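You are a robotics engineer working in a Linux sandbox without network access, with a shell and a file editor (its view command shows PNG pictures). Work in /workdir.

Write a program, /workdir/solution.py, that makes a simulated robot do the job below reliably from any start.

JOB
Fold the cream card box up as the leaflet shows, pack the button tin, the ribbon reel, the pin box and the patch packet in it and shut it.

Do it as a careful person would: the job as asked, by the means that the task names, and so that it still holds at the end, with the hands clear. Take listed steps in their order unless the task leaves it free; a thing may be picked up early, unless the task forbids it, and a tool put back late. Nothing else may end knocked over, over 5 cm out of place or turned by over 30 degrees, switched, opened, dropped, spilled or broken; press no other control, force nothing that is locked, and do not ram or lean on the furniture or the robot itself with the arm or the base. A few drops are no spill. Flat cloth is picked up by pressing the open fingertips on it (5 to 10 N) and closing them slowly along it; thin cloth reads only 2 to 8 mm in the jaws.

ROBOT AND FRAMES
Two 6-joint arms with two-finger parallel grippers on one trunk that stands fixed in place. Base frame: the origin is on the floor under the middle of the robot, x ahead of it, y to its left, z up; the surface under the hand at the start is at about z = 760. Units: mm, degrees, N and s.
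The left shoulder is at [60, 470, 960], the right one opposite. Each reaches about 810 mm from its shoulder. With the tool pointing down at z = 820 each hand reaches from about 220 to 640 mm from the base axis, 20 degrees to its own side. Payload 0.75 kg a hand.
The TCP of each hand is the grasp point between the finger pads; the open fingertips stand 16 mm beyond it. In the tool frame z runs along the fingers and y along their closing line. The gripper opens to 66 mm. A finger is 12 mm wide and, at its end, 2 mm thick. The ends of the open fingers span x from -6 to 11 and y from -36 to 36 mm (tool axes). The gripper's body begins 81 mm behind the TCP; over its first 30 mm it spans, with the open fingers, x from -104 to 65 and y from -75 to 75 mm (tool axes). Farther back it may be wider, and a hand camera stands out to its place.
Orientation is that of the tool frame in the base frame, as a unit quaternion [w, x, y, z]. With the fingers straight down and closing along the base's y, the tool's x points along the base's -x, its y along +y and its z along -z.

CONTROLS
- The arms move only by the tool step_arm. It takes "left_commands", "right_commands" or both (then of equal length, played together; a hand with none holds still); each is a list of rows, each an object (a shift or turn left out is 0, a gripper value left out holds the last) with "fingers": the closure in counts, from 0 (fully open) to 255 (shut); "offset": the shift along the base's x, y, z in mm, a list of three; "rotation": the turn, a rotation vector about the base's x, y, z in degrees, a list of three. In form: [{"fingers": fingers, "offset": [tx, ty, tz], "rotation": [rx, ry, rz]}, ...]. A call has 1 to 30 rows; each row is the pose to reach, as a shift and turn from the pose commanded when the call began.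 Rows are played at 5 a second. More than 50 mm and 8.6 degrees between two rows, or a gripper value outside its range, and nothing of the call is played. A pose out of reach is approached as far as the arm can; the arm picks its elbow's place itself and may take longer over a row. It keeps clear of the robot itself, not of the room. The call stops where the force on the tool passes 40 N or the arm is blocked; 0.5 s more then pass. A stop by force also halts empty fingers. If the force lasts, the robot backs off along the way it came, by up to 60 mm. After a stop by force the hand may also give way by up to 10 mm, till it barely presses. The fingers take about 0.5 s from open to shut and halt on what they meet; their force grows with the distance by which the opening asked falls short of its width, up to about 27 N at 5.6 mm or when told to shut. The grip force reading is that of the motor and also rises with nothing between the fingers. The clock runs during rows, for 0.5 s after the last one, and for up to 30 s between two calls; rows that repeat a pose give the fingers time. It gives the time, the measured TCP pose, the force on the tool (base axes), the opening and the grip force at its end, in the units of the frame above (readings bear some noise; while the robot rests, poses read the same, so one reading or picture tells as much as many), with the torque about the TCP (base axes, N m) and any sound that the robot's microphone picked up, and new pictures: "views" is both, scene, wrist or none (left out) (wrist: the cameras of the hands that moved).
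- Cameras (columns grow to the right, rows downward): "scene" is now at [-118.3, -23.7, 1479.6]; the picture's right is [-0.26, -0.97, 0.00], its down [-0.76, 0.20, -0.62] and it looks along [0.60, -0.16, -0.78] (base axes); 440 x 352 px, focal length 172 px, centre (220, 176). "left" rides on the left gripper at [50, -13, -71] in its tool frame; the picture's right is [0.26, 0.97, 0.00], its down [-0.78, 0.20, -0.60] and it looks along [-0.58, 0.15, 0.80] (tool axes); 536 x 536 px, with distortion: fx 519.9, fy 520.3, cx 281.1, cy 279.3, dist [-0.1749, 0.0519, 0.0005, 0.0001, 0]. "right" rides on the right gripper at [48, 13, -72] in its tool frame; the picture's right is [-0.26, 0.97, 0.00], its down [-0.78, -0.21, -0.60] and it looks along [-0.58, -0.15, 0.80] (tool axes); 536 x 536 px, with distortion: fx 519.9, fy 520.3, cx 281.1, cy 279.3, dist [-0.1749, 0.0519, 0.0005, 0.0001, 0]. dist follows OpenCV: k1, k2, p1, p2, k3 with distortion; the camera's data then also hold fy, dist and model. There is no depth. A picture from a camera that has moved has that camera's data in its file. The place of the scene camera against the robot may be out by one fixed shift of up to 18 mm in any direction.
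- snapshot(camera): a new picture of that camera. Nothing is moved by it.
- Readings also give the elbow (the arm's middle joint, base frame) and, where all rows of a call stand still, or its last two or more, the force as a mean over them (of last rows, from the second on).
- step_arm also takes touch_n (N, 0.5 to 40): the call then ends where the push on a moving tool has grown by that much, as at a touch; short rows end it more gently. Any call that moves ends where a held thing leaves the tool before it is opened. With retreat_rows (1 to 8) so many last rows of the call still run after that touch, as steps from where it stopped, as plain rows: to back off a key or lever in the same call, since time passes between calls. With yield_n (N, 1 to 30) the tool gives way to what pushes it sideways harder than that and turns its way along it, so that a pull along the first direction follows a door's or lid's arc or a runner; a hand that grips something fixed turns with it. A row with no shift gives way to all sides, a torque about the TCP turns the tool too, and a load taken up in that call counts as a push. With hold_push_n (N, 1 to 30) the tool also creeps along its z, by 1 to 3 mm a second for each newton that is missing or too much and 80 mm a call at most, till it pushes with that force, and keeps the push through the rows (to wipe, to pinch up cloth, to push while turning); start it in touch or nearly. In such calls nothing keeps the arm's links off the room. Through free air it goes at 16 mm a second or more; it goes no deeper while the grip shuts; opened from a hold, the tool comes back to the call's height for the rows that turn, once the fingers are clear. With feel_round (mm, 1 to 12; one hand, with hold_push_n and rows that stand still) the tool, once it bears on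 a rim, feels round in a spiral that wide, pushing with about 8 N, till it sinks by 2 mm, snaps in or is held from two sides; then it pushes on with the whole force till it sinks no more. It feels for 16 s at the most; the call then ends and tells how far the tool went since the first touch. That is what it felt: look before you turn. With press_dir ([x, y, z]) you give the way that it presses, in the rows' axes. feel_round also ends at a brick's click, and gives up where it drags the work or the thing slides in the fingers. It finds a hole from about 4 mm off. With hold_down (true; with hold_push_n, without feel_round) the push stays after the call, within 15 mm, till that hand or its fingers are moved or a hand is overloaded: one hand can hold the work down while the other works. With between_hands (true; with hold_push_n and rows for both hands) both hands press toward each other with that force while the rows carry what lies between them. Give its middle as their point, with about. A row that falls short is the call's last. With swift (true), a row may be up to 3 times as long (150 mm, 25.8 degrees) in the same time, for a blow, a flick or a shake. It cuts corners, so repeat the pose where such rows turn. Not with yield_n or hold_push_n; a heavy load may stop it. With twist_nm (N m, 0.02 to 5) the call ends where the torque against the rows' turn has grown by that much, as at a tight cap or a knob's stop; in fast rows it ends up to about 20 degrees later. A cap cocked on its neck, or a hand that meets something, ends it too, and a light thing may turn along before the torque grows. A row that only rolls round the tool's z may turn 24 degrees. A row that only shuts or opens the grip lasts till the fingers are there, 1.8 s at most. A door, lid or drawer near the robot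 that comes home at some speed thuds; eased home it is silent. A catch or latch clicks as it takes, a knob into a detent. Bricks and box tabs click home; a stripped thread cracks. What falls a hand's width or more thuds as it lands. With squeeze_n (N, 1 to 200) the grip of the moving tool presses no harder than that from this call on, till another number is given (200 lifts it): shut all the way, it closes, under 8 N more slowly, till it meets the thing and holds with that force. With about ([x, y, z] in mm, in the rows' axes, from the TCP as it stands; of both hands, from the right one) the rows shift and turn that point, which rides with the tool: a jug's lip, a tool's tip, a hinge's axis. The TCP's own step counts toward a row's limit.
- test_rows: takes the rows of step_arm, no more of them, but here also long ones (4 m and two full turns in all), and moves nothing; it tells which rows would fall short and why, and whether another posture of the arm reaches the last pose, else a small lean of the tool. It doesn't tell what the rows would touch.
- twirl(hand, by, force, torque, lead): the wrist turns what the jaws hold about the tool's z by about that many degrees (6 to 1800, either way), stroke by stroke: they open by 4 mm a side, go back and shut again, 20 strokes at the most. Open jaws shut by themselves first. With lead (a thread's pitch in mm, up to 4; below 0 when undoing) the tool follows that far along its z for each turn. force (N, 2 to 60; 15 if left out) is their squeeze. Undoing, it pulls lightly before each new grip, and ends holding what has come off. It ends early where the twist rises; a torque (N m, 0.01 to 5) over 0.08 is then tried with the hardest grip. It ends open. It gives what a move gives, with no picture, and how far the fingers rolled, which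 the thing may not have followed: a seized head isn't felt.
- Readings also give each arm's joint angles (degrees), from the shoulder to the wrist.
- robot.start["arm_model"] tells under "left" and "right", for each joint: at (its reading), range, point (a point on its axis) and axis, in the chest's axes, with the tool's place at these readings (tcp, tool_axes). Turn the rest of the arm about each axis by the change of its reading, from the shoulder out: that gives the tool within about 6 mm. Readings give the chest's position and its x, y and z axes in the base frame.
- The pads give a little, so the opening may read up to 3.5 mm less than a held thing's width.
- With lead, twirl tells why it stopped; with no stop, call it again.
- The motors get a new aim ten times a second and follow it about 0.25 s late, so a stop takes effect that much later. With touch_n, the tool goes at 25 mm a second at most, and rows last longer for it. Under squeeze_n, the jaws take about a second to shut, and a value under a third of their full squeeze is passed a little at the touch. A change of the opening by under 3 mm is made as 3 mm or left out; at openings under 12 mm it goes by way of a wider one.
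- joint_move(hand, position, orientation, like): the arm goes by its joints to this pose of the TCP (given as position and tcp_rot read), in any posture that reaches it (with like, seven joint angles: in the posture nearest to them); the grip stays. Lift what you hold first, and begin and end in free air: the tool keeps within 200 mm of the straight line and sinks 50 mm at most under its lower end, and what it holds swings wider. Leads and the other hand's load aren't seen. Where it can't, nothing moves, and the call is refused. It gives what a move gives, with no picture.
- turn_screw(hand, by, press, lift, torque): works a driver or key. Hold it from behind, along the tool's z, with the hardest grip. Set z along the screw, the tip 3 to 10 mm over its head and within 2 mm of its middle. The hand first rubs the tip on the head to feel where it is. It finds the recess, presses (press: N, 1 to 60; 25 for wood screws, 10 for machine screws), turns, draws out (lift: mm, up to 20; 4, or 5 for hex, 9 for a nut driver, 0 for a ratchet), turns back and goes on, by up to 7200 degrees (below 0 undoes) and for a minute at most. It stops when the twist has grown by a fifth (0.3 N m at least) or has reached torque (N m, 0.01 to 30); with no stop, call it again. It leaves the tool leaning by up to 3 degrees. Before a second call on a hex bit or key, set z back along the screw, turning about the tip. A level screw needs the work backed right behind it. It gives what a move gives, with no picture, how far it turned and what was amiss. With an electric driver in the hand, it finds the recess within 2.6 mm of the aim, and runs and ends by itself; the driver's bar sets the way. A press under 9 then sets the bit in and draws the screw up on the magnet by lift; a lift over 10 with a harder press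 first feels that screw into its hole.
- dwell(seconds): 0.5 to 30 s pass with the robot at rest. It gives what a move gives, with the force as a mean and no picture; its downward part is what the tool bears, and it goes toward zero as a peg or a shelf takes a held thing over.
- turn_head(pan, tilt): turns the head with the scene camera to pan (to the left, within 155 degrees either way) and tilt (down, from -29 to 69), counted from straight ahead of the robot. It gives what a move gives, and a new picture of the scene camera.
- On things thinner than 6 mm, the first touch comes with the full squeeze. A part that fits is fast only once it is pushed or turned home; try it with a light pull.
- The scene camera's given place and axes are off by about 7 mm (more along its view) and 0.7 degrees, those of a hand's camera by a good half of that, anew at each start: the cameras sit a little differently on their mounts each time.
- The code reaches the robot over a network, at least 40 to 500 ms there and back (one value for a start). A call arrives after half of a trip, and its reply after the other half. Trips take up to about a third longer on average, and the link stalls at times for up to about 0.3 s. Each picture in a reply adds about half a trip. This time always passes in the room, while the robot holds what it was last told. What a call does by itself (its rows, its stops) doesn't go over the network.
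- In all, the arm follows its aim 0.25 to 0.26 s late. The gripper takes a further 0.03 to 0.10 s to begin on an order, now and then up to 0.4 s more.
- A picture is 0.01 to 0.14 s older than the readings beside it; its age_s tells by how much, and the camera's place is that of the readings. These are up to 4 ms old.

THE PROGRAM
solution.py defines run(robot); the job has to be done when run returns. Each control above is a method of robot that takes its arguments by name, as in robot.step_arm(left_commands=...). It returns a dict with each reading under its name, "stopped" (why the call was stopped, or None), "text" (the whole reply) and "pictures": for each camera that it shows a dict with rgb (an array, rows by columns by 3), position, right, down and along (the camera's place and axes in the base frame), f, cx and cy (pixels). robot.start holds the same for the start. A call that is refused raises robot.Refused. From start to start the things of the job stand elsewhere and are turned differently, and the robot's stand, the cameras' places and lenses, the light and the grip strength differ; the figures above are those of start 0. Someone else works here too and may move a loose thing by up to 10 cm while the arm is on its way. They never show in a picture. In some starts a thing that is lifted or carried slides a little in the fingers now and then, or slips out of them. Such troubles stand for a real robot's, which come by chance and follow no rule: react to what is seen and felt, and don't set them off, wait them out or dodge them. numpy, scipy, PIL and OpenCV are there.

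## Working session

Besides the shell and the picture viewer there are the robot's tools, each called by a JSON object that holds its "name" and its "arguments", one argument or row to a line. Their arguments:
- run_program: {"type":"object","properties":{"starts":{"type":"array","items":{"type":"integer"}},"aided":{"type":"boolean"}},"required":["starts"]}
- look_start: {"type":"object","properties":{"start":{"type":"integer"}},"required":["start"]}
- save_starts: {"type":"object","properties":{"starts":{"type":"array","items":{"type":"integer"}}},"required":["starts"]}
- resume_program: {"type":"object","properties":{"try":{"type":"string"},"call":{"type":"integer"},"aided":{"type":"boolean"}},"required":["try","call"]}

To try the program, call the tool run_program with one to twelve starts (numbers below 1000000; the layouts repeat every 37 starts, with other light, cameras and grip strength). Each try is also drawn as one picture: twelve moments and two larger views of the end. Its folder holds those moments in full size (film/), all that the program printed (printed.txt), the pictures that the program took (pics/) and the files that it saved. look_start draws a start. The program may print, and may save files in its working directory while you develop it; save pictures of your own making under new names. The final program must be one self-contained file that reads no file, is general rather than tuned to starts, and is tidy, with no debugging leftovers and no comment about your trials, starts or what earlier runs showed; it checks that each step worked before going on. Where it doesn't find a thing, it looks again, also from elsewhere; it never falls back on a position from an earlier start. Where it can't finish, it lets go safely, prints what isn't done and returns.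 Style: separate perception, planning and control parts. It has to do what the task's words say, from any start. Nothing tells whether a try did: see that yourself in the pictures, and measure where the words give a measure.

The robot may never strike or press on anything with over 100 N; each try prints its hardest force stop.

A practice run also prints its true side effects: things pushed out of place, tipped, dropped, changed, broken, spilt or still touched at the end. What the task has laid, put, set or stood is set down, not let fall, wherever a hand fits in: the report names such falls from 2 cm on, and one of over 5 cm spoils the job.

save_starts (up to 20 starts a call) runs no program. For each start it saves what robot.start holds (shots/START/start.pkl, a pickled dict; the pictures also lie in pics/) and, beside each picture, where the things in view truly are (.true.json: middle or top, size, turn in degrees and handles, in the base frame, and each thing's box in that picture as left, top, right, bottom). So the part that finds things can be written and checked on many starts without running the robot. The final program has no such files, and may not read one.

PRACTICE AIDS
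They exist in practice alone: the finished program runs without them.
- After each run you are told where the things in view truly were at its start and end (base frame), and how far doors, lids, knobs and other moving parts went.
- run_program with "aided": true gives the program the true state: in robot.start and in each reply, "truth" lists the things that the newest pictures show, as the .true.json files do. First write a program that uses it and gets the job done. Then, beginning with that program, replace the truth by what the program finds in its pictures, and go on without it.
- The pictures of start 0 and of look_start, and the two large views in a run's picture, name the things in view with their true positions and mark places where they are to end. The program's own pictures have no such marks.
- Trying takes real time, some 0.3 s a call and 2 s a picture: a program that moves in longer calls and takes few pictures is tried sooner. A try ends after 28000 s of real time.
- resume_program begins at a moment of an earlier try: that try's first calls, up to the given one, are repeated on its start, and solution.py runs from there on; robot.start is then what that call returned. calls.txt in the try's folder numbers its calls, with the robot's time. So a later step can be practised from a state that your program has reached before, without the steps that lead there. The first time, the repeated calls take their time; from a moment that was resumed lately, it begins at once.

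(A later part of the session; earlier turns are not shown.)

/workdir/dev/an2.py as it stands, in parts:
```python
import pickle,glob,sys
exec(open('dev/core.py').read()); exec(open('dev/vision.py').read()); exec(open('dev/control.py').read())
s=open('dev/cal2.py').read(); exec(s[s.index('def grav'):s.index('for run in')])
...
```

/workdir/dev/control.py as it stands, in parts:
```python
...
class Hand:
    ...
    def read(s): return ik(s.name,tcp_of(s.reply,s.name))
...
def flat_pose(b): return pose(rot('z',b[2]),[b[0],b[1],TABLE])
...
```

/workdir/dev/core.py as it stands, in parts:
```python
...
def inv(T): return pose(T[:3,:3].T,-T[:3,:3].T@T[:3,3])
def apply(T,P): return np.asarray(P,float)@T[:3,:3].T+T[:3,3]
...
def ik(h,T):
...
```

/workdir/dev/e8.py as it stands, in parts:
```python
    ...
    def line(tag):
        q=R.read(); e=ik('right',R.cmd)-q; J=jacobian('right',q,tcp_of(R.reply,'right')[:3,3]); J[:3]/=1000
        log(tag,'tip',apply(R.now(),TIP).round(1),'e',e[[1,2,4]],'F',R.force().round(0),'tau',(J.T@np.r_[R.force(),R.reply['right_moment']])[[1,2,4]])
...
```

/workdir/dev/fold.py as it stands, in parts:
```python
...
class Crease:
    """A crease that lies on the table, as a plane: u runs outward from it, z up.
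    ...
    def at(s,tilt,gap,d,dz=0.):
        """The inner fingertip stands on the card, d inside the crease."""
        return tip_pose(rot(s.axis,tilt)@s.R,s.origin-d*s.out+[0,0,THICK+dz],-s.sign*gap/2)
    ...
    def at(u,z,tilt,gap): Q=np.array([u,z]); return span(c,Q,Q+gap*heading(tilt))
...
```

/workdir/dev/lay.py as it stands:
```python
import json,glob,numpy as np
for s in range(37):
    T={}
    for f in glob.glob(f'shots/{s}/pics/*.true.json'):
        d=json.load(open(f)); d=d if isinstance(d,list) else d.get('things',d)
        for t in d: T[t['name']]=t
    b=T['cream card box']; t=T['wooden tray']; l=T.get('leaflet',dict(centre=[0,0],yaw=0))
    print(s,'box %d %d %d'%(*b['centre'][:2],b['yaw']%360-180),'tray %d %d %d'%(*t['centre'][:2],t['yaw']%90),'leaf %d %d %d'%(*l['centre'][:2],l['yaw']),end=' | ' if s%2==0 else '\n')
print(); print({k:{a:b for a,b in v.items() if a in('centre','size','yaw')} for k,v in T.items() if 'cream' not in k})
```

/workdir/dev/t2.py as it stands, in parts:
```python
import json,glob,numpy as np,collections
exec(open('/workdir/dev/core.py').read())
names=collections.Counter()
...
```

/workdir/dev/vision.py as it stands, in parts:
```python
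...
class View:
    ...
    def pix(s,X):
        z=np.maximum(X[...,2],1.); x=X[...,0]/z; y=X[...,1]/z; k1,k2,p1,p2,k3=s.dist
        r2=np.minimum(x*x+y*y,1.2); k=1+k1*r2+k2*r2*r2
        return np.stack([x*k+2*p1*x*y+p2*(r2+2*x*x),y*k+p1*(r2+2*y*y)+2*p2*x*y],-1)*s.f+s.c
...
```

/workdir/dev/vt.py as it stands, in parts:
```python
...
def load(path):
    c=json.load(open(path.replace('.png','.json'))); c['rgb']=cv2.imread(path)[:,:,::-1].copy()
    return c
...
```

```bash
cd /workdir; for f in e10 e11 e12 e13 e14 e17 e18 e19 e20 e21 e22 e26 e27; do echo "### $f"; cat dev/$f.py; done
```

```text
### e10
def run(robot):
    R=Hand(robot,'right'); L=Hand(robot,'left')
    B=cached_cal(R,robot); OFF=B@inv(flat_pose(flat_params(true_state(robot.start))))
    L.cal=pickle.load(open('/workdir/dev/calL19.pkl','rb')); L.calibrated=True
    L.travel(pose(DOWN,[330,120,1020]))
    for name in ('side+','side-'):
        crease(R,lambda B:Crease(B,name),[name],135,OFF,tries=5)
    B=OFF@where(robot,('right','scene'))
    for sx,sy,name,side in ((1,-1,'bear+','side+'),(1,1,'fear+','side+'),(-1,1,'fear-','side-'),(-1,-1,'bear-','side-')):
        DBG['K']=[name,side]; DBG['B']=B
        fold_ear(R,B,sx,sy); B1=OFF@where(robot,('right','scene')); log(name,DBG['line'],'=> rest',ANG[name],ANG[side],'moved',flat_params(B1)-flat_params(B)); B=B1
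    checkpoint(robot,'ears',R=R,L=L,OFF=OFF)
    crease(R,lambda B:Crease(B,'top',links=[(6.7,.5,0),(49.1,.5,0)],top=50),['top','inner'],160,OFF)
    checkpoint(robot,'hem',R=R,L=L,OFF=OFF); s=ANG['top']+ANG['inner']
    crease(R,lambda B:Crease(B,'front',links=[(51.1,1,0),(6.7,0,10),(3,0,s-10)],top=50),['front'],80,OFF,wide=16,d0=5.5,tries=4)
    B=OFF@where(robot,('right','scene')); drag(R,B,flat_pose([375,-250,0])); DBG['K']=None; DBG['B']=B=OFF@where(robot,('right','scene')); log(flat_params(B)); note(R,'dragged')
    checkpoint(robot,'wall',R=R,L=L,OFF=OFF)
    DBG['K']=['front','top','inner','side+','side-','fear+','fear-']
    tuck_front(R,L,B,ANG['front'])
    checkpoint(robot,'latched',R=R,L=L,OFF=OFF)
### e11
def run(robot):
    st=restore(robot); R,L,OFF=st['R'],st['L'],st['OFF']; where(robot,('right','scene'))
    crease(R,lambda B:Crease(B,'inner',top=50),['top','inner'],50,OFF,d0=2.5,tries=3); log(ANG['top'],ANG['inner'])
    if ANG['top']>5: return
    crease(R,lambda B:Crease(B,'top',links=[(6.7,.15,0),(49.1,.85,0)],top=50),['top','inner'],158,OFF,start=ANG['top']+ANG['inner']); log(ANG['top'],ANG['inner'])
    checkpoint(robot,'hem',R=R,L=L,OFF=OFF); s=ANG['top']+ANG['inner']
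    crease(R,lambda B:Crease(B,'front',links=[(51.1,1,0),(6.7,0,10),(3,0,s-10)],top=50),['front'],80,OFF,wide=16,d0=5.5,tries=3)
    if ANG['front']<25: return
    B=OFF@where(robot,('right','scene')); drag(R,B,flat_pose([375,-240,0])); DBG['K']=None; DBG['B']=B=OFF@where(robot,('right','scene')); log(flat_params(B)); note(R,'dragged')
    checkpoint(robot,'wall',R=R,L=L,OFF=OFF)
    DBG['K']=['front','top','inner','side+','side-','fear+','fear-']
    tuck_front(R,L,B,ANG['front'])
    checkpoint(robot,'latched',R=R,L=L,OFF=OFF)
### e12
def run(robot):
    R=Hand(robot,'right'); L=Hand(robot,'left')
    B=cached_cal(R,robot); R.travel(pose(DOWN,[330,-520,1050]))
    calibrate_left(L,B); log(L.cal); save('calL',L.cal)
### e13
def fresh(robot,old):
    h=Hand(robot,old.name); h.cal=old.cal; h.calibrated=True; h.gap=h.opening(); return h
def run(robot):
    st=restore(robot); R,L=fresh(robot,st['R']),fresh(robot,st['L'])
    OFF=pickle.load(open(glob.glob('/workdir/runs/040_start19/ck_wall.pkl')[0],'rb'))[2]['OFF'][1]
    L.follow([pose(None,[0,60,90])@L.aim],15); R.follow([(pose(None,[0,0,100])@R.aim,34)],10); L.travel(pose(DOWN,[330,120,1020]),66)
    B=OFF@where(robot,('right','scene')); log(flat_params(B)); DBG['K']=None
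    for k in range(2):
        drag(R,B,flat_pose([405,-235,0]),at=(0,-10)); B=OFF@where(robot,('right','scene')); log(flat_params(B))
    DBG['B']=B; note(R,'dragged')
    for name in ('flap','wing+','wing-'):
        crease(R,lambda B:Crease(B,name),[name],135,OFF,tries=5)
    note(R,'creased',('scene','right'))
    checkpoint(robot,'wings',R=R,L=L,OFF=OFF)
### e14
def run(robot):
    st=restore(robot); R,L,OFF=fresh(robot,st['R']),st['L'],st['OFF']
    R.travel(pose(rot('z',90)@DOWN,[400,-300,950]),66); R.sync()
    B=OFF@where(robot,('right','scene')); DBG['K']=None
    shift_box(R,B,flat_pose([400,-235,5]),-1); B=OFF@where(robot,('right','scene')); log(flat_params(B))
    crease(R,lambda B:Crease(B,'wing-'),['wing-'],135,OFF,tries=3)
    if ANG['wing-']<40: return
    checkpoint(robot,'wings',R=R,L=L,OFF=OFF)
    B=OFF@where(robot,('right','scene')); shift_box(R,B,flat_pose([385,-235,0]),-1); DBG['B']=B=OFF@where(robot,('right','scene')); log(flat_params(B))
    DBG['K']=['back','lid','flap','wing+','wing-','bear+','bear-']
    R.travel(pose(None,[0,0,80])@flap_grip(B,0,0,73),30)
    T=grip_side(B,-1,35,32,40,-90); log('left',L.joints(T))
    L.travel(T@pose(None,[0,0,-70]),30); L.sync(); L.servo([T],8); L.follow([],gap=0,hold=5,squeeze_n=27); L.press(12); note(L,'anchor',('left',))
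    R.sync(); R.servo([flap_grip(B,0,0,73)],8); R.follow([],gap=0,hold=5,squeeze_n=27); note(R,'pinch')
    checkpoint(robot,'pinch',R=R,L=L,OFF=OFF,B=B)
    for b1,b2,f in ((8,0,70),(16,0,68),(26,0,65),(40,0,60),(55,0,55),(70,0,50),(85,0,42),(100,0,35),(100,10,27),(100,20,20),(90,25,25),(70,25,40),(50,25,55)):
        R.follow([flap_grip(B,b1,b2,f)],10); robot.snapshot(camera='scene'); note(R,'%d/%d/%d'%(b1,b2,f),('scene',))
    R.follow([],gap=40,hold=3); R.follow([R.aim@pose(None,[0,0,-60])],10); note(R,'free',('scene','right'))
### e17
def run(robot):
    st=restore(robot); R,L,OFF,B=st['R'],st['L'],st['OFF'],st['B']; DBG['B']=B=OFF@where(robot,('right','scene'))
    DBG['K']=['back','lid','flap','wing+','wing-']
    L.follow([],hold=5); M=flat_pose([358,-232,-12])@inv(B); L.servo([M@L.aim],4); L.press(15); DBG['B']=B=OFF@where(robot,('right','scene')); log(flat_params(B))
    G=lambda *a: pose(None,45*B[:3,0])@flap_grip(B,*a)
    R.follow([G(38,26,50)@pose(None,[0,0,-50])],20); R.servo([G(38,26,50)],8); R.follow([],gap=0,hold=5,squeeze_n=27)
    R.follow([G(60,28,40),G(80,30,25),G(76,42,18)],10); note(R,'held',('scene',))
    L.follow([],hold=5); L.follow([],gap=30,hold=3); L.follow([L.aim@pose(None,[0,0,-100])],15); note(R,'alone',('scene',))
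    T=wing_grip(B,76,42,-5); log(L.joints(T)); L.travel(T@pose(None,[0,-8,-80]),56); note(L,'before',('left','scene'))
    L.servo([T@pose(None,[0,-8,0])],8); note(L,'in',('left',)); L.follow([(T,10)],2); L.follow([],gap=0,hold=4,squeeze_n=27); note(L,'pinch',('left','scene'))
    checkpoint(robot,'wingpinch',R=R,L=L,OFF=OFF,B=B)
    R.follow([],gap=30,hold=3); R.follow([R.aim@pose(None,[0,0,-50])],10); note(R,'off',('scene',))
    R.travel(pose(None,[0,-30,110])@wing_push(B,76,42,65,out=10),0); R.follow([wing_push(B,76,42,65,out=10)],15)
    R.servo([wing_push(B,76,42,a) for a in (70,85,97)],3); note(R,'pushed',('right','scene','left'))
    for a,b in (((76,42),(82,46)),((82,46),(86,52)),((86,52),(88,57))):
        S=np.linspace(a,b,6)[1:]
        duet(R,[wing_push(B,*s,97) for s in S],L,[wing_grip(B,*s,-5) for s in S],push_b=(0,0,-3)); note(L,'down',('scene',)); note(R,' R')
    note(R,'end',('right','left'))
    checkpoint(robot,'hooked',R=R,L=L,OFF=OFF,B=B)
### e18
def run(robot):
    st=restore(robot); R,L,OFF,B=st['R'],st['L'],st['OFF'],st['B']; DBG['B']=B; where(robot,('right','scene'))
    DBG['K']=['back','lid','flap','wing+','wing-']
    R.follow([],gap=44,hold=3); T=R.aim@pose(None,[0,0,-12]); T=turn_about(B[:3,0],apply(T,TIP),14)@T
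    U=pose(None,B[:3,:3]@[10,5,40])@turn_about(B[:3,0],apply(T,TIP),20)@T; log(R.joints(T),R.joints(U))
    R.follow([T,U],8); note(R,'off',('scene',))
    P=lambda a,out=0: wing_push(B,70,48,a,out=out)
    V=pose(B[:3,:3]@rot('y',10)@DOWN,P(65,15)[:3,3]+[0,0,110]); log(R.joints(V))
    R.follow([(V,0)],15); R.follow([P(65,10)],15); note(R,'beside',('right',))
    R.servo([P(a) for a in (70,85,97)],3); note(R,'pushed',('right','scene','left'))
    if ANG['wing+']<80: return
    for a,b in (((70,48),(78,48)),((78,48),(83,52)),((83,52),(87,58))):
        S=np.linspace(a,b,6)[1:]
        duet(R,[wing_push(B,*s,97) for s in S],L,[wing_grip(B,*s,-5) for s in S],push_b=(0,0,-3)); note(L,'down',('scene',)); note(R,' R')
    note(R,'end',('right','left'))
    checkpoint(robot,'hooked',R=R,L=L,OFF=OFF,B=B)
### e19
def run(robot):
    st=restore(robot); R,L,OFF,B=st['R'],st['L'],st['OFF'],st['B']; DBG['B']=B=OFF@where(robot,('right','left','scene'))
    DBG['K']=['back','lid','flap','wing+','wing-']
    R.relax(); R.follow([pose(None,B[:3,:3]@[18,0,0])@R.aim],5); R.follow([pose(None,B[:3,:3]@[0,-40,90])@R.aim],15); note(L,'free',('scene',))
    T,g=back_hold(B,87,41); R.travel(T@pose(None,[0,0,-90]),g); R.follow([T@pose(None,[0,0,-8])],10); R.servo([T],2); R.follow([back_hold(B,89,37)],2,hold=2); note(R,'back',('right','scene'))
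    L.follow([],gap=20,hold=3); L.follow([L.aim@pose(None,[0,0,-100])],10); note(R,'Lout',('scene',))
    for e in (30,24):
        R.servo([back_hold(B,90,e)],2,limit=15); note(R,'e%d'%e,('scene',))
    checkpoint(robot,'backed',R=R,L=L,OFF=OFF,B=B)
    DBG['B']=B=OFF@where(robot,('right','left','scene')); e=180-ANG['back']-ANG['lid']
    opts=[(t,l) for l in (0,12,-12) for t in (0,180) if all(L.reaches(flap_push(B,*a,t,l)[0]) and L.joints(flap_push(B,*a,t,l)[0])[4]>24 for a in ((e,40),(e,105),(8,100)))]; log(opts); t,l=opts[0]
    P=lambda *a,**k: flap_push(B,*a,t,l,**k)
    L.travel(P(e,40)[0]@pose(None,[0,0,-70]),30); L.follow([P(e,40,out=5)],10); note(L,'at',('left','scene'))
    for f in (60,80,95,108):
        L.servo([P(e,f)],3,limit=15); note(L,'f%d'%f,('scene',))
    for e2 in (18,14,10,8):
        L.servo([P(e2,108-(18-e2))],3,limit=15); note(L,'e%d'%e2,('scene',))
    note(L,'in',('left','right'))
    R.follow([back_hold(B,90,5)],2); R.press(12); note(R,'R',('scene',))
    L.relax(); L.follow([L.aim@pose(None,[0,0,-40])],5); note(L,'off',('scene',))
    top=lambda z: across(B,-20,np.array([62,z])+heading(132),[62,z],t,l)[0]
    L.follow([(top(105),0)],8); L.follow([top(56)],3)
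    for f in (12,22): L.press(f); note(L,'press',('scene',))
    L.follow([top(100)],4); R.relax(); R.follow([R.aim@pose(None,[0,0,-80])],5); robot.dwell(seconds=5); note(R,'end',('scene','left','right'))
### e20
import time
def run(robot):
    log('wall',time.time()%10000)
    R=Hand(robot,'right'); L=Hand(robot,'left')
    B=calibrate(R,true_box(robot)); OFF=B@inv(flat_pose(flat_params(true_state(robot.start))))
    crease(R,lambda B:Crease(B,'side+'),['side+'],135,OFF,tries=5)
    checkpoint(robot,'side',R=R,L=L,OFF=OFF)
    B=OFF@where(robot,('right','scene')); DBG['B']=B
    c=Crease(B,'side+')
    def P(a,r=40,tilt=0): 
        p=np.array([0,1.5])+r*heading(a)+2.5*heading(a-90); return span(c,p,p+.01*heading(tilt))[0]
    R.follow([(pose(None,[0,0,60])@P(60),0)],15); R.follow([P(55,42)],8)
    R.follow([P(a) for a in (70,85,100,115,130)],4,push=[0,0,-5]); note(R,'130',('scene',))
    for f in (12,22,32):
        R.follow([P(145)],3,push=R.push); R.press(f); note(R,'f%d'%f,('scene',))
    R.follow([P(a) for a in (130,115,100,85,70,55)],4); R.follow([pose(None,[0,0,70])@R.aim],15); note(R,'rest',('scene',))
    robot.dwell(seconds=10); note(R,'rest10',('scene',))
    log('wall',time.time()%10000)
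### e21
def run(robot):
    st=restore(robot); R,L,OFF=st['R'],st['L'],st['OFF']
    for goal in (150,165):
        crease(R,lambda B:Crease(B,'side+'),['side+'],goal,OFF,start=71,tries=1)
### e22
def run(robot):
    st=restore(robot); R,L,OFF=st['R'],st['L'],st['OFF']
    for n,goals in (('wing-',(150,165)),('wing+',(150,)),('flap',(150,165))):
        a=75
        for goal in goals:
            crease(R,lambda B:Crease(B,n),[n],goal,OFF,start=a,tries=1); a=ANG[n]
    checkpoint(robot,'over',R=R,L=L,OFF=OFF)
### e26
def run(robot):
    st=restore(robot); R,L,OFF,B=fresh(robot,st['R']),st['L'],st['OFF'],st['B']; DBG['B']=B=OFF@where(robot,('right','scene'))
    R.follow([],gap=30,hold=3); R.follow([pose(None,[0,0,80])@R.aim],15); R.sync()
    for n in ('wing+','wing-'):
        R.travel(pose(None,[0,0,90])@Crease(B,n).at(0,66,47),66)
        crease(R,lambda B:Crease(B,n),[n],175,OFF,start=85,tries=1)
    DBG['K']=['back','lid','flap','wing+','wing-','side+','side-']; DBG['B']=B=OFF@where(robot,('right','scene')); R.synced=False; R.sync()
    for sx in (-1,1): set_ear(R,B,sx)
    DBG['B']=B=OFF@where(robot,('right','scene'))
    R.travel(pose(None,[0,0,80])@flap_grip(B,0,0,92),30); R.servo([flap_grip(B,0,0,92)],8); R.follow([],gap=0,hold=5,squeeze_n=27)
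    R.follow([flap_grip(B,*a) for a in ((8,0,88),(16,0,82),(26,0,76),(40,0,72),(55,0,70),(68,0,68),(80,0,58))],10,hold=10)
    R.follow([flap_grip(B,*a) for a in ((50,0,86),(35,0,101))],10)
    R.follow([],gap=30,hold=3); R.follow([R.aim@pose(None,[0,0,-60])],10); note(R,'free',('right','scene'))
    L.relax(); L.follow([],gap=30,hold=3); L.follow([L.aim@pose(None,[0,0,-80])],12); DBG['B']=B=OFF@where(robot,('left','scene'))
    checkpoint(robot,'raised',R=R,L=L,OFF=OFF,B=B)
    def top(z): return tip_pose(B[:3,:3]@rot('x',-50)@DOWN,apply(B,[-97,38,z]))
    log(L.joints(top(55))); L.follow([(top(100),0)],12); L.servo([top(60)],6); L.follow([top(54)],2); L.press(14); note(L,'anchor',('left',))
    T=behind(B,25,0,12)
    R.travel(pose(None,[0,-30,130])@T,0); R.follow([pose(None,[0,-30,20])@T,T],10)
    for part in (((35,0),(45,2),(55,4),(65,6),(75,8),(85,10),(90,14),(90,22),(90,32)),((90,40),),((90,48),),((90,55),)):
        R.follow([behind(B,*a) for a in part],8); note(R,'%d/%d'%part[-1],('scene',))
    L.relax(); L.follow([L.aim@pose(None,[0,0,-110])],12); note(R,'Lout',('left','scene'))
    checkpoint(robot,'lout',R=R,L=L,OFF=OFF,B=B)
    if ANG['lid']<45: return
    for part in (((90,64),(90,70)),((89,76),),((89,82),),((89,88),),((90,93),)):
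        R.follow([behind(B,*a) for a in part],6); note(R,'%d/%d'%part[-1],('scene',))
        if R.force()[2]>15: break
    R.press(12); note(R,'press',('scene',))
    R.follow([pose(None,[0,0,90])@R.aim],8); note(R,'up',('scene',)); robot.dwell(seconds=10); note(R,'end',('scene','right'))
### e27
def run(robot):
    st=restore(robot); R,L,OFF=st['R'],st['L'],st['OFF']; DBG['K']=['back','lid','flap','wing+','wing-']; B=st['B']
    DBG['B']=B=OFF@where(robot,('left','right','scene'))
    R.follow([behind(B,90,b,x=30) for b in (55,62,68)],5); note(R,'68',('scene',))
    DBG['B']=B=OFF@where(robot,('left','right','scene')); e=180-ANG['back']-ANG['lid']
    P=lambda *a,**k: flap_push(B,*a,0,0,**k)
    L.travel(P(e,90)[0]@pose(None,[0,0,-70]),30); L.follow([P(e,90,out=5)],10); L.servo([P(e,108)],3,limit=15); note(L,'f',('scene',))
    for e2 in (18,14,10,8):
        L.servo([P(e2,108-(18-e2))],3,limit=15); note(L,'e%d'%e2,('scene',))
    R.follow([behind(B,90,b,x=30) for b in (75,82,86)],5); note(R,'86',('scene',))
    L.relax(); L.follow([L.aim@pose(None,[0,0,-90])],8)
    R.follow([behind(B,90,93,x=30)],3); R.press(12); note(R,'press',('left','scene',))
    R.follow([pose(None,[0,0,90])@R.aim],5); note(R,'up',('scene',)); robot.dwell(seconds=10); note(R,'end',('scene','right'))
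```

```bash
cd /workdir; ls runs | tail -32 | tr '\n' ' '; echo; ls runs/039_start19/pics | wc -l; ls runs/039_start19/pics | grep right | grep png | tr '\n' ' '; echo; ls runs/057_start19/pics | grep -v json | grep -v scene| tr '\n' ' '; cat dev/m.py; cat runs/057_start19/pics/$(ls runs/057_start19/pics | grep right.json | tail -1)
```

```text
029_start19 030_start19 031_start19 032_start19 033_start19 034_start19 035_start19 036_start19 037_start19 038_start19 039_start19 040_start19 041_start19 042_start19 043_start19 044_start19 045_start19 046_start19 047_start19 048_start19 049_start15 049_start2 049_start24 050_start24 051_start24 052_start19 053_start19 054_start19 055_start19 056_start19 057_start19 058_start19 
112
000_right.png 023_right.png 040_right.png 057_right.png 079_right.png 096_right.png 110_right.png 113_right.png 129_right.png 146_right.png 161_right.png 176_right.png 195_right.png 211_right.png 228_right.png 244_right.png 264_right.png 277_right.png 291_right.png 304_right.png 307_right.png 318_right.png 337_right.png 386_right.png 429_right.png 
867_right.png 887_right.png 907_right.png 910_right.png 916_right.png 918_right.png 921_right.png 925_right.png 927_right.png 930_right.png 931_right.png 941_right.png 946_left.png 953_left.png 967_left.png 988_right.png import sys,glob,cv2,numpy as np
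run=sorted(glob.glob('/workdir/runs/*'))[-1] if sys.argv[1]=='last' else glob.glob('/workdir/runs/'+sys.argv[1]+'*')[0]
fs=sorted(sum([glob.glob(run+'/'+p) for p in sys.argv[2].split(',')],[])); cols=int(sys.argv[3]); sz=int(sys.argv[4]); ims=[]
for f in fs:
    im=cv2.imread(f)
    if len(sys.argv)>5 and 'left' in f: im=im[::-1,::-1].copy()
    im=cv2.resize(im,(sz,sz),interpolation=cv2.INTER_AREA); cv2.putText(im,f.split('/')[-1][:-4],(3,13),0,.45,(0,255,255),1); ims.append(im)
while len(ims)%cols: ims.append(np.zeros_like(ims[0]))
cv2.imwrite('/workdir/v/a.png',np.vstack([np.hstack(ims[i:i+cols]) for i in range(0,len(ims),cols)]))
{"position": [353.7, -168.8, 1011.1], "right": [0.2636, 0.9446, 0.1958], "down": [0.7938, -0.3277, 0.5125], "along": [0.5482, 0.0204, -0.8362], "f": 519.9, "cx": 281.1, "cy": 279.3, "fy": 520.3, "dist": [-0.1749, 0.0519, 0.0005, 0.0001, 0], "model": "radial", "age_s": 0.045}
```

```bash
cd /workdir; python3 dev/m.py 039 'pics/040_right.png,pics/110_right.png,pics/161_right.png,pics/244_right.png,pics/304_right.png,pics/429_right.png' 3 440
```

```text
(no output)
```

View /workdir/v/a.png

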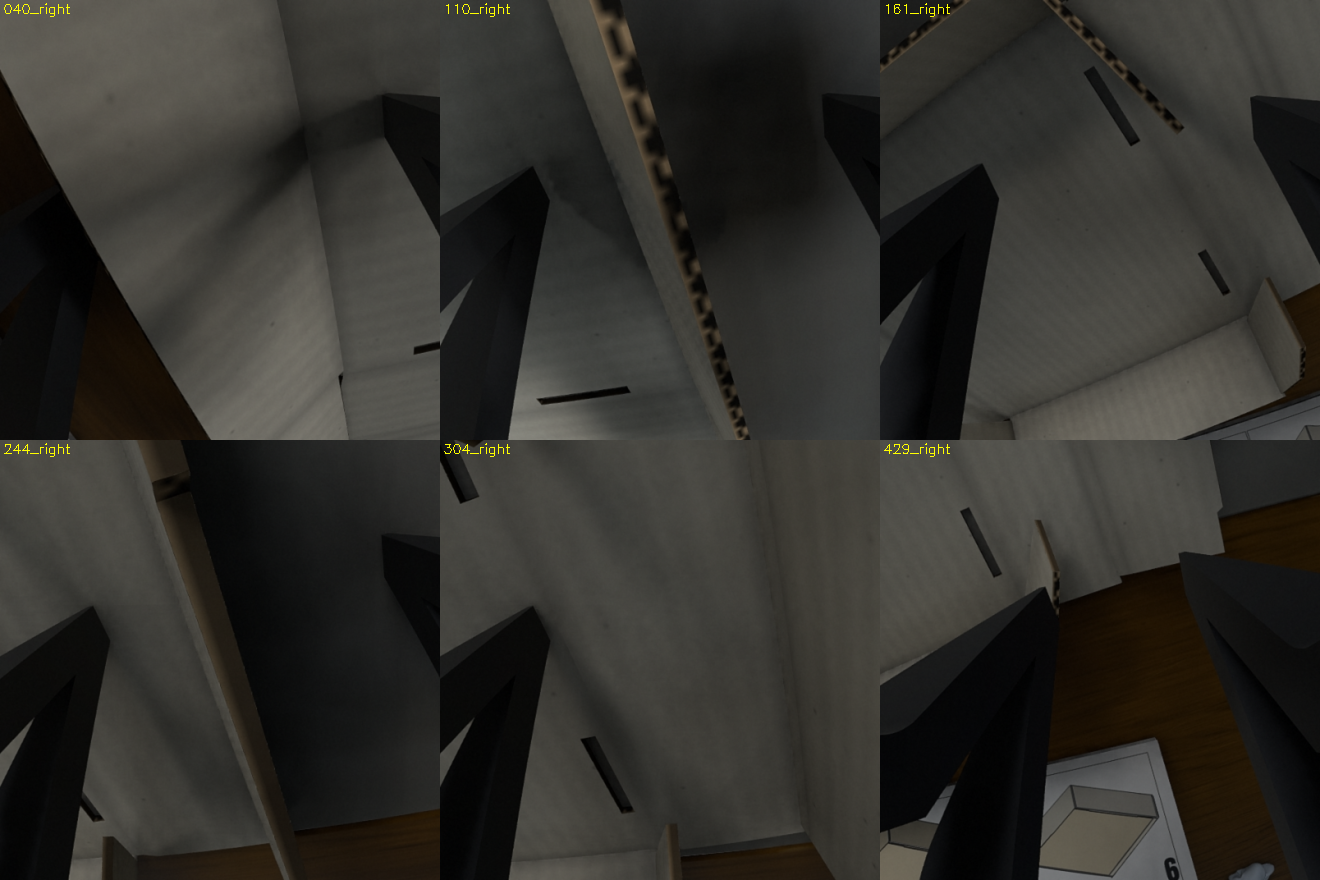

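View /workdir/start0/pics/000_scene.png

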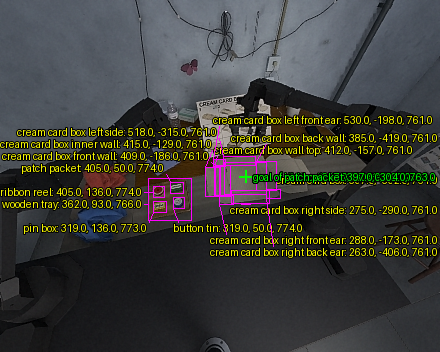

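```bash
cd /workdir; ls shots/0 shots/0/pics; cat > dev/sc.py <<'E'
import pickle,cv2,numpy as np,sys
ims=[]
for s in range(37):
    r=pickle.load(open('shots/%d/start.pkl'%s,'rb')); im=r['pictures']['scene']['rgb'][105:235,110:330]
    im=(255*(im/255.)**.65).astype(np.uint8)[:,:,::-1].copy(); cv2.putText(im,str(s),(2,12),0,.45,(0,255,255),1); ims.append(im)
while len(ims)%6: ims.append(ims[0]*0)
cv2.imwrite('v/a.png',np.vstack([np.hstack(ims[i:i+6]) for i in range(0,len(ims),6)]))
E
python3 dev/sc.py; python3 dev/lay.py
```

```text
shots/0:
pics
start.pkl

shots/0/pics:
000_left.json
000_left.png
000_left.true.json
000_right.json
000_right.png
000_right.true.json
000_scene.json
000_scene.png
000_scene.true.json
0 box 397 -302 -6 tray 362 93 0 leaf 0 0 0 | 1 box 403 -307 3 tray 353 92 67 leaf 0 0 0
2 box 455 -252 2 tray 417 123 88 leaf 0 0 0 | 3 box 382 -309 2 tray 360 114 36 leaf 0 0 0
4 box 403 -257 9 tray 389 135 79 leaf 0 0 0 | 5 box 445 -250 0 tray 378 128 87 leaf 0 0 0
6 box 479 -407 -12 tray 460 33 48 leaf 0 0 0 | 7 box 445 -350 0 tray 441 72 73 leaf 0 0 0
8 box 501 -303 2 tray 458 88 26 leaf 0 0 0 | 9 box 495 -400 0 tray 428 16 11 leaf 0 0 0
10 box 394 -154 -11 tray 399 209 5 leaf 0 0 0 | 11 box 392 -350 16 tray 434 87 19 leaf 0 0 0
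12 box 510 -403 1 tray 472 28 55 leaf 0 0 0 | 13 box 461 -402 10 tray 435 25 79 leaf 0 0 0
14 box 347 -204 5 tray 385 135 3 leaf 0 0 0 | 15 box 423 -255 3 tray 385 75 8 leaf 0 0 0
16 box 377 -151 1 tray 379 208 75 leaf 0 0 0 | 17 box 392 -303 -6 tray 381 83 5 leaf 0 0 0
18 box 416 -153 21 tray 408 181 12 leaf 0 0 0 | 19 box 395 -300 0 tray 372 107 74 leaf 673 -370 -97
20 box 435 -357 0 tray 378 67 82 leaf 0 0 0 | 21 box 445 -350 0 tray 437 78 6 leaf 0 0 0
22 box 450 -258 -2 tray 418 93 84 leaf 0 0 0 | 23 box 445 -350 0 tray 425 88 14 leaf 0 0 0
24 box 434 -304 2 tray 425 136 86 leaf 0 0 0 | 25 box 401 -251 -14 tray 427 146 28 leaf 0 0 0
26 box 434 -355 7 tray 407 -4 27 leaf 0 0 0 | 27 box 405 -202 -2 tray 354 136 7 leaf 0 0 0
28 box 445 -250 0 tray 401 130 25 leaf 0 0 0 | 29 box 426 -354 1 tray 402 64 81 leaf 0 0 0
30 box 459 -405 -7 tray 459 30 13 leaf 0 0 0 | Traceback (most recent call last):
  File "/workdir/dev/lay.py", line 7, in <module>
    b=T['cream card box']; t=T['wooden tray']; l=T.get('leaflet',dict(centre=[0,0],yaw=0))
                             ~^^^^^^^^^^^^^^^
KeyError: 'wooden tray'
```

View /workdir/v/a.png

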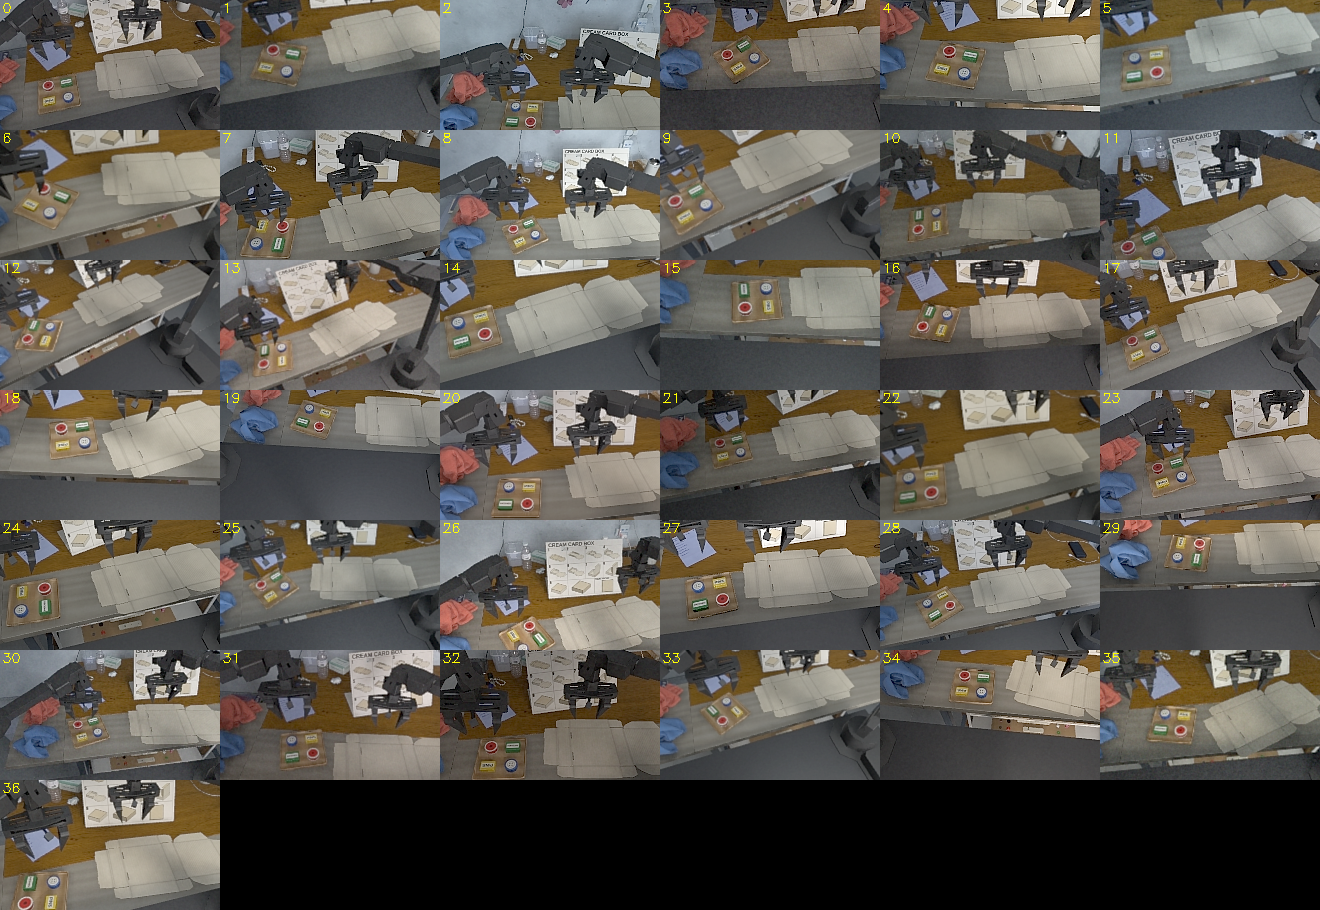

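```bash
cd /workdir; cat > dev/sc2.py <<'E'
import pickle,cv2,numpy as np,sys,json
exec(open('dev/core.py').read()); exec(open('dev/vision.py').read())
ims=[]
for s in map(int,sys.argv[1].split(',')):
    r=pickle.load(open('shots/%d/start.pkl'%s,'rb')); v=View(r['pictures']['scene'])
    X,Y=np.meshgrid(np.arange(860,100,-3.),np.arange(400,-900,-3.),indexing='ij')
    uv=v.pix(apply(inv(v.T),np.dstack([X,Y,X*0+760]))).astype(np.float32)
    im=cv2.remap(v.rgb,uv[...,0],uv[...,1],cv2.INTER_LINEAR); im=(255*(im/255.)**.65).astype(np.uint8)[:,:,::-1].copy()
    for x in (200,300,400,500,600): cv2.line(im,(0,int((860-x)/3)),(14,int((860-x)/3)),(0,255,255),1); cv2.putText(im,str(x),(16,int((860-x)/3)+4),0,.35,(0,255,255),1)
    for y in (0,-470): cv2.line(im,(int((400-y)/3),240),(int((400-y)/3),254),(0,255,255),1)
    cv2.putText(im,str(s),(2,14),0,.55,(0,255,255),1); ims.append(im)
while len(ims)%3: ims.append(ims[0]*0)
cv2.imwrite('v/a.png',np.vstack([np.hstack(ims[i:i+3]) for i in range(0,len(ims),3)]))
E
python3 dev/sc2.py 6,8,9,12,13,30,14,16,19,26,11,18
```

```text
(no output)
```

View /workdir/v/a.png

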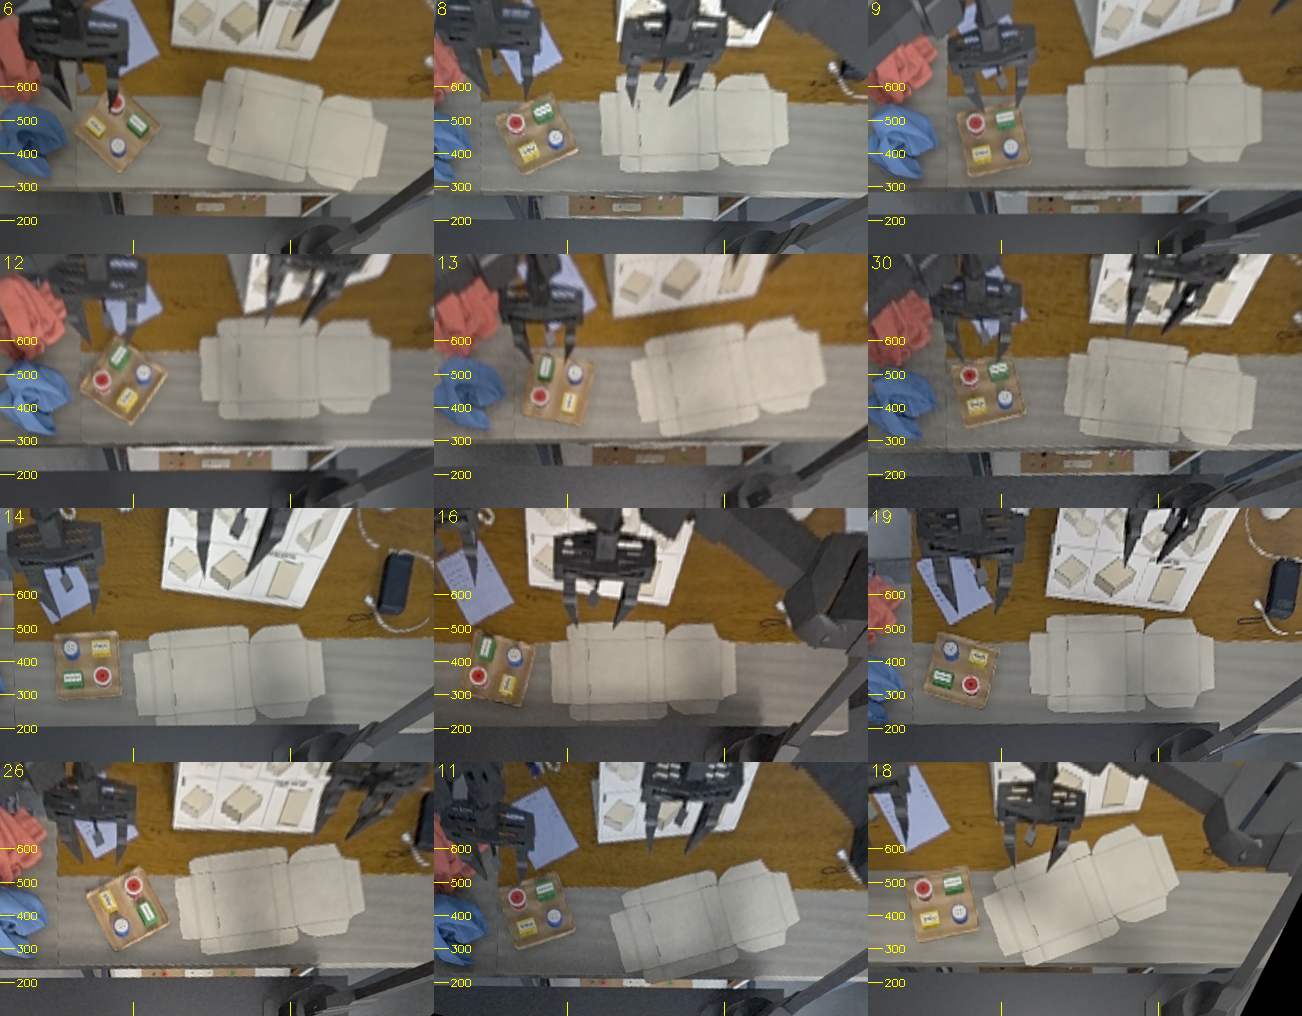

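```bash
cd /workdir; cat > dev/reach.py <<'E'
for f in ('core','vision','control','fold','lid'): exec(open('dev/%s.py'%f).read())
def score(h,Ts):
    Q=[ik(h,T) for T in Ts]
    if any(q is None for q in Q): return None
    Q=np.array(Q)
    if np.abs(np.diff(Q,axis=0)).max()>100: return None
    return Q
def desc(Q): return 'none' if Q is None else 'q3 %3.0f-%3.0f q4 %3.0f q5 %3.0f-%3.0f q6 %3.0f'%(Q[:,2].min(),Q[:,2].max(),abs(Q[:,3]).max(),Q[:,4].min(),Q[:,4].max(),abs(Q[:,5]).max())
if __name__=='__main__':
  for b in ((385,-250,0),(385,-300,0),(405,-350,0),(385,-200,0),(405,-235,0),(385,-235,-12),(385,-235,12)):
    B=flat_pose(b); print(b)
    for n in ('side+','side-','front','top','wing+','wing-','flap'):
        out=[]
        for flip in (False,True):
            c=Crease(B,n,0,flip); out.append(desc(score('right',[c.at(t,g,d) for t,g,d in ((0,66,8),(20,50,8),(45,40,30),(45,10,48))])))
        print('  %-6s'%n,' | '.join(out))
E
python3 dev/reach.py
```

```text
(385, -250, 0)
  side+  q3  80-128 q4 110 q5  29- 57 q6  63 | none
  side-  q3  86-131 q4  20 q5  33- 89 q6  70 | q3  86-132 q4  20 q5  32- 89 q6 137
  front  q3  89-121 q4  80 q5  35- 53 q6  50 | none
  top    q3  77-116 q4  82 q5  38- 59 q6  50 | none
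  wing+  none | none
  wing-  q3 100-151 q4   1 q5  24- 85 q6  92 | q3 100-151 q4   1 q5  24- 85 q6  89
  flap   q3 121-125 q4  56 q5  37- 58 q6  59 | none
(385, -300, 0)
  side+  none | none
  side-  q3  92-139 q4  16 q5  29- 87 q6  75 | q3  93-140 q4  16 q5  29- 87 q6 129
  front  q3  99-124 q4  76 q5  34- 48 q6  53 | none
  top    q3  89-121 q4  80 q5  35- 53 q6  49 | none
  wing+  none | none
  wing-  q3  99-149 q4   6 q5  25- 85 q6 105 | q3  99-149 q4   6 q5  25- 85 q6  85
  flap   q3 116-125 q4  63 q5  36- 54 q6  58 | none
(405, -350, 0)
  side+  none | none
  side-  q3  91-141 q4  12 q5  28- 89 q6  79 | q3  92-142 q4  11 q5  28- 88 q6 118
  front  q3 103-121 q4  68 q5  36- 50 q6  53 | none
  top    q3  95-119 q4  73 q5  37- 50 q6  50 | none
  wing+  none | none
  wing-  q3  91-142 q4  10 q5  28- 89 q6 115 | q3  90-141 q4  11 q5  28- 89 q6  80
  flap   q3 105-121 q4  67 q5  37- 51 q6  53 | none
(385, -200, 0)
  side+  q3  72-119 q4  96 q5  31- 62 q6  59 | none
  side-  q3  77-123 q4  24 q5  37- 92 q6  65 | q3  78-124 q4  23 q5  36- 92 q6 143
  front  q3  78-116 q4  82 q5  38- 59 q6  50 | none
  top    q3  62-110 q4  83 q5  35- 66 q6  53 | none
  wing+  none | none
  wing-  q3  99-150 q4   4 q5  24- 85 q6  86 | q3 100-150 q4   4 q5  24- 85 q6 100
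  flap   q3 117-126 q4  49 q5  36- 62 q6  59 | none
(405, -235, 0)
  side+  q3  71-122 q4 105 q5  28- 62 q6  63 | none
  side-  q3  78-126 q4  20 q5  35- 93 q6  68 | q3  78-127 q4  20 q5  35- 93 q6 136
  front  q3  82-115 q4  77 q5  38- 57 q6  45 | none
  top    q3  68-110 q4  79 q5  38- 63 q6  49 | none
  wing+  none | none
  wing-  q3  94-147 q4   1 q5  26- 88 q6  89 | q3  94-147 q4   0 q5  26- 88 q6  91
  flap   q3 116-121 q4  53 q5  39- 60 q6  56 | none
(385, -235, -12)
  side+  q3  82-121 q4  88 q5  35- 56 q6  52 | none
  side-  q3  87-124 q4  28 q5  36- 85 q6  63 | q3  88-125 q4  28 q5  36- 85 q6 153
  front  q3  81-124 q4  96 q5  33- 57 q6  57 | none
  top    q3  66-117 q4  96 q5  30- 65 q6  60 | none
  wing+  none | none
  wing-  q3 113-159 q4   8 q5  21- 77 q6  84 | q3 113-159 q4   8 q5  21- 77 q6 113
  flap   q3 126-137 q4  46 q5  30- 61 q6  66 | none
(385, -235, 12)
  side+  none | none
  side-  q3  81-133 q4  14 q5  32- 93 q6  75 | q3  81-133 q4  14 q5  32- 93 q6 123
  front  q3  91-114 q4  69 q5  39- 52 q6  47 | none
  top    q3  81-112 q4  72 q5  40- 57 q6  43 | none
  wing+  none | none
  wing-  q3  87-141 q4   6 q5  28- 92 q6 105 | q3  86-140 q4   6 q5  29- 92 q6  84
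  flap   q3 106-116 q4  60 q5  40- 56 q6  51 | none
```

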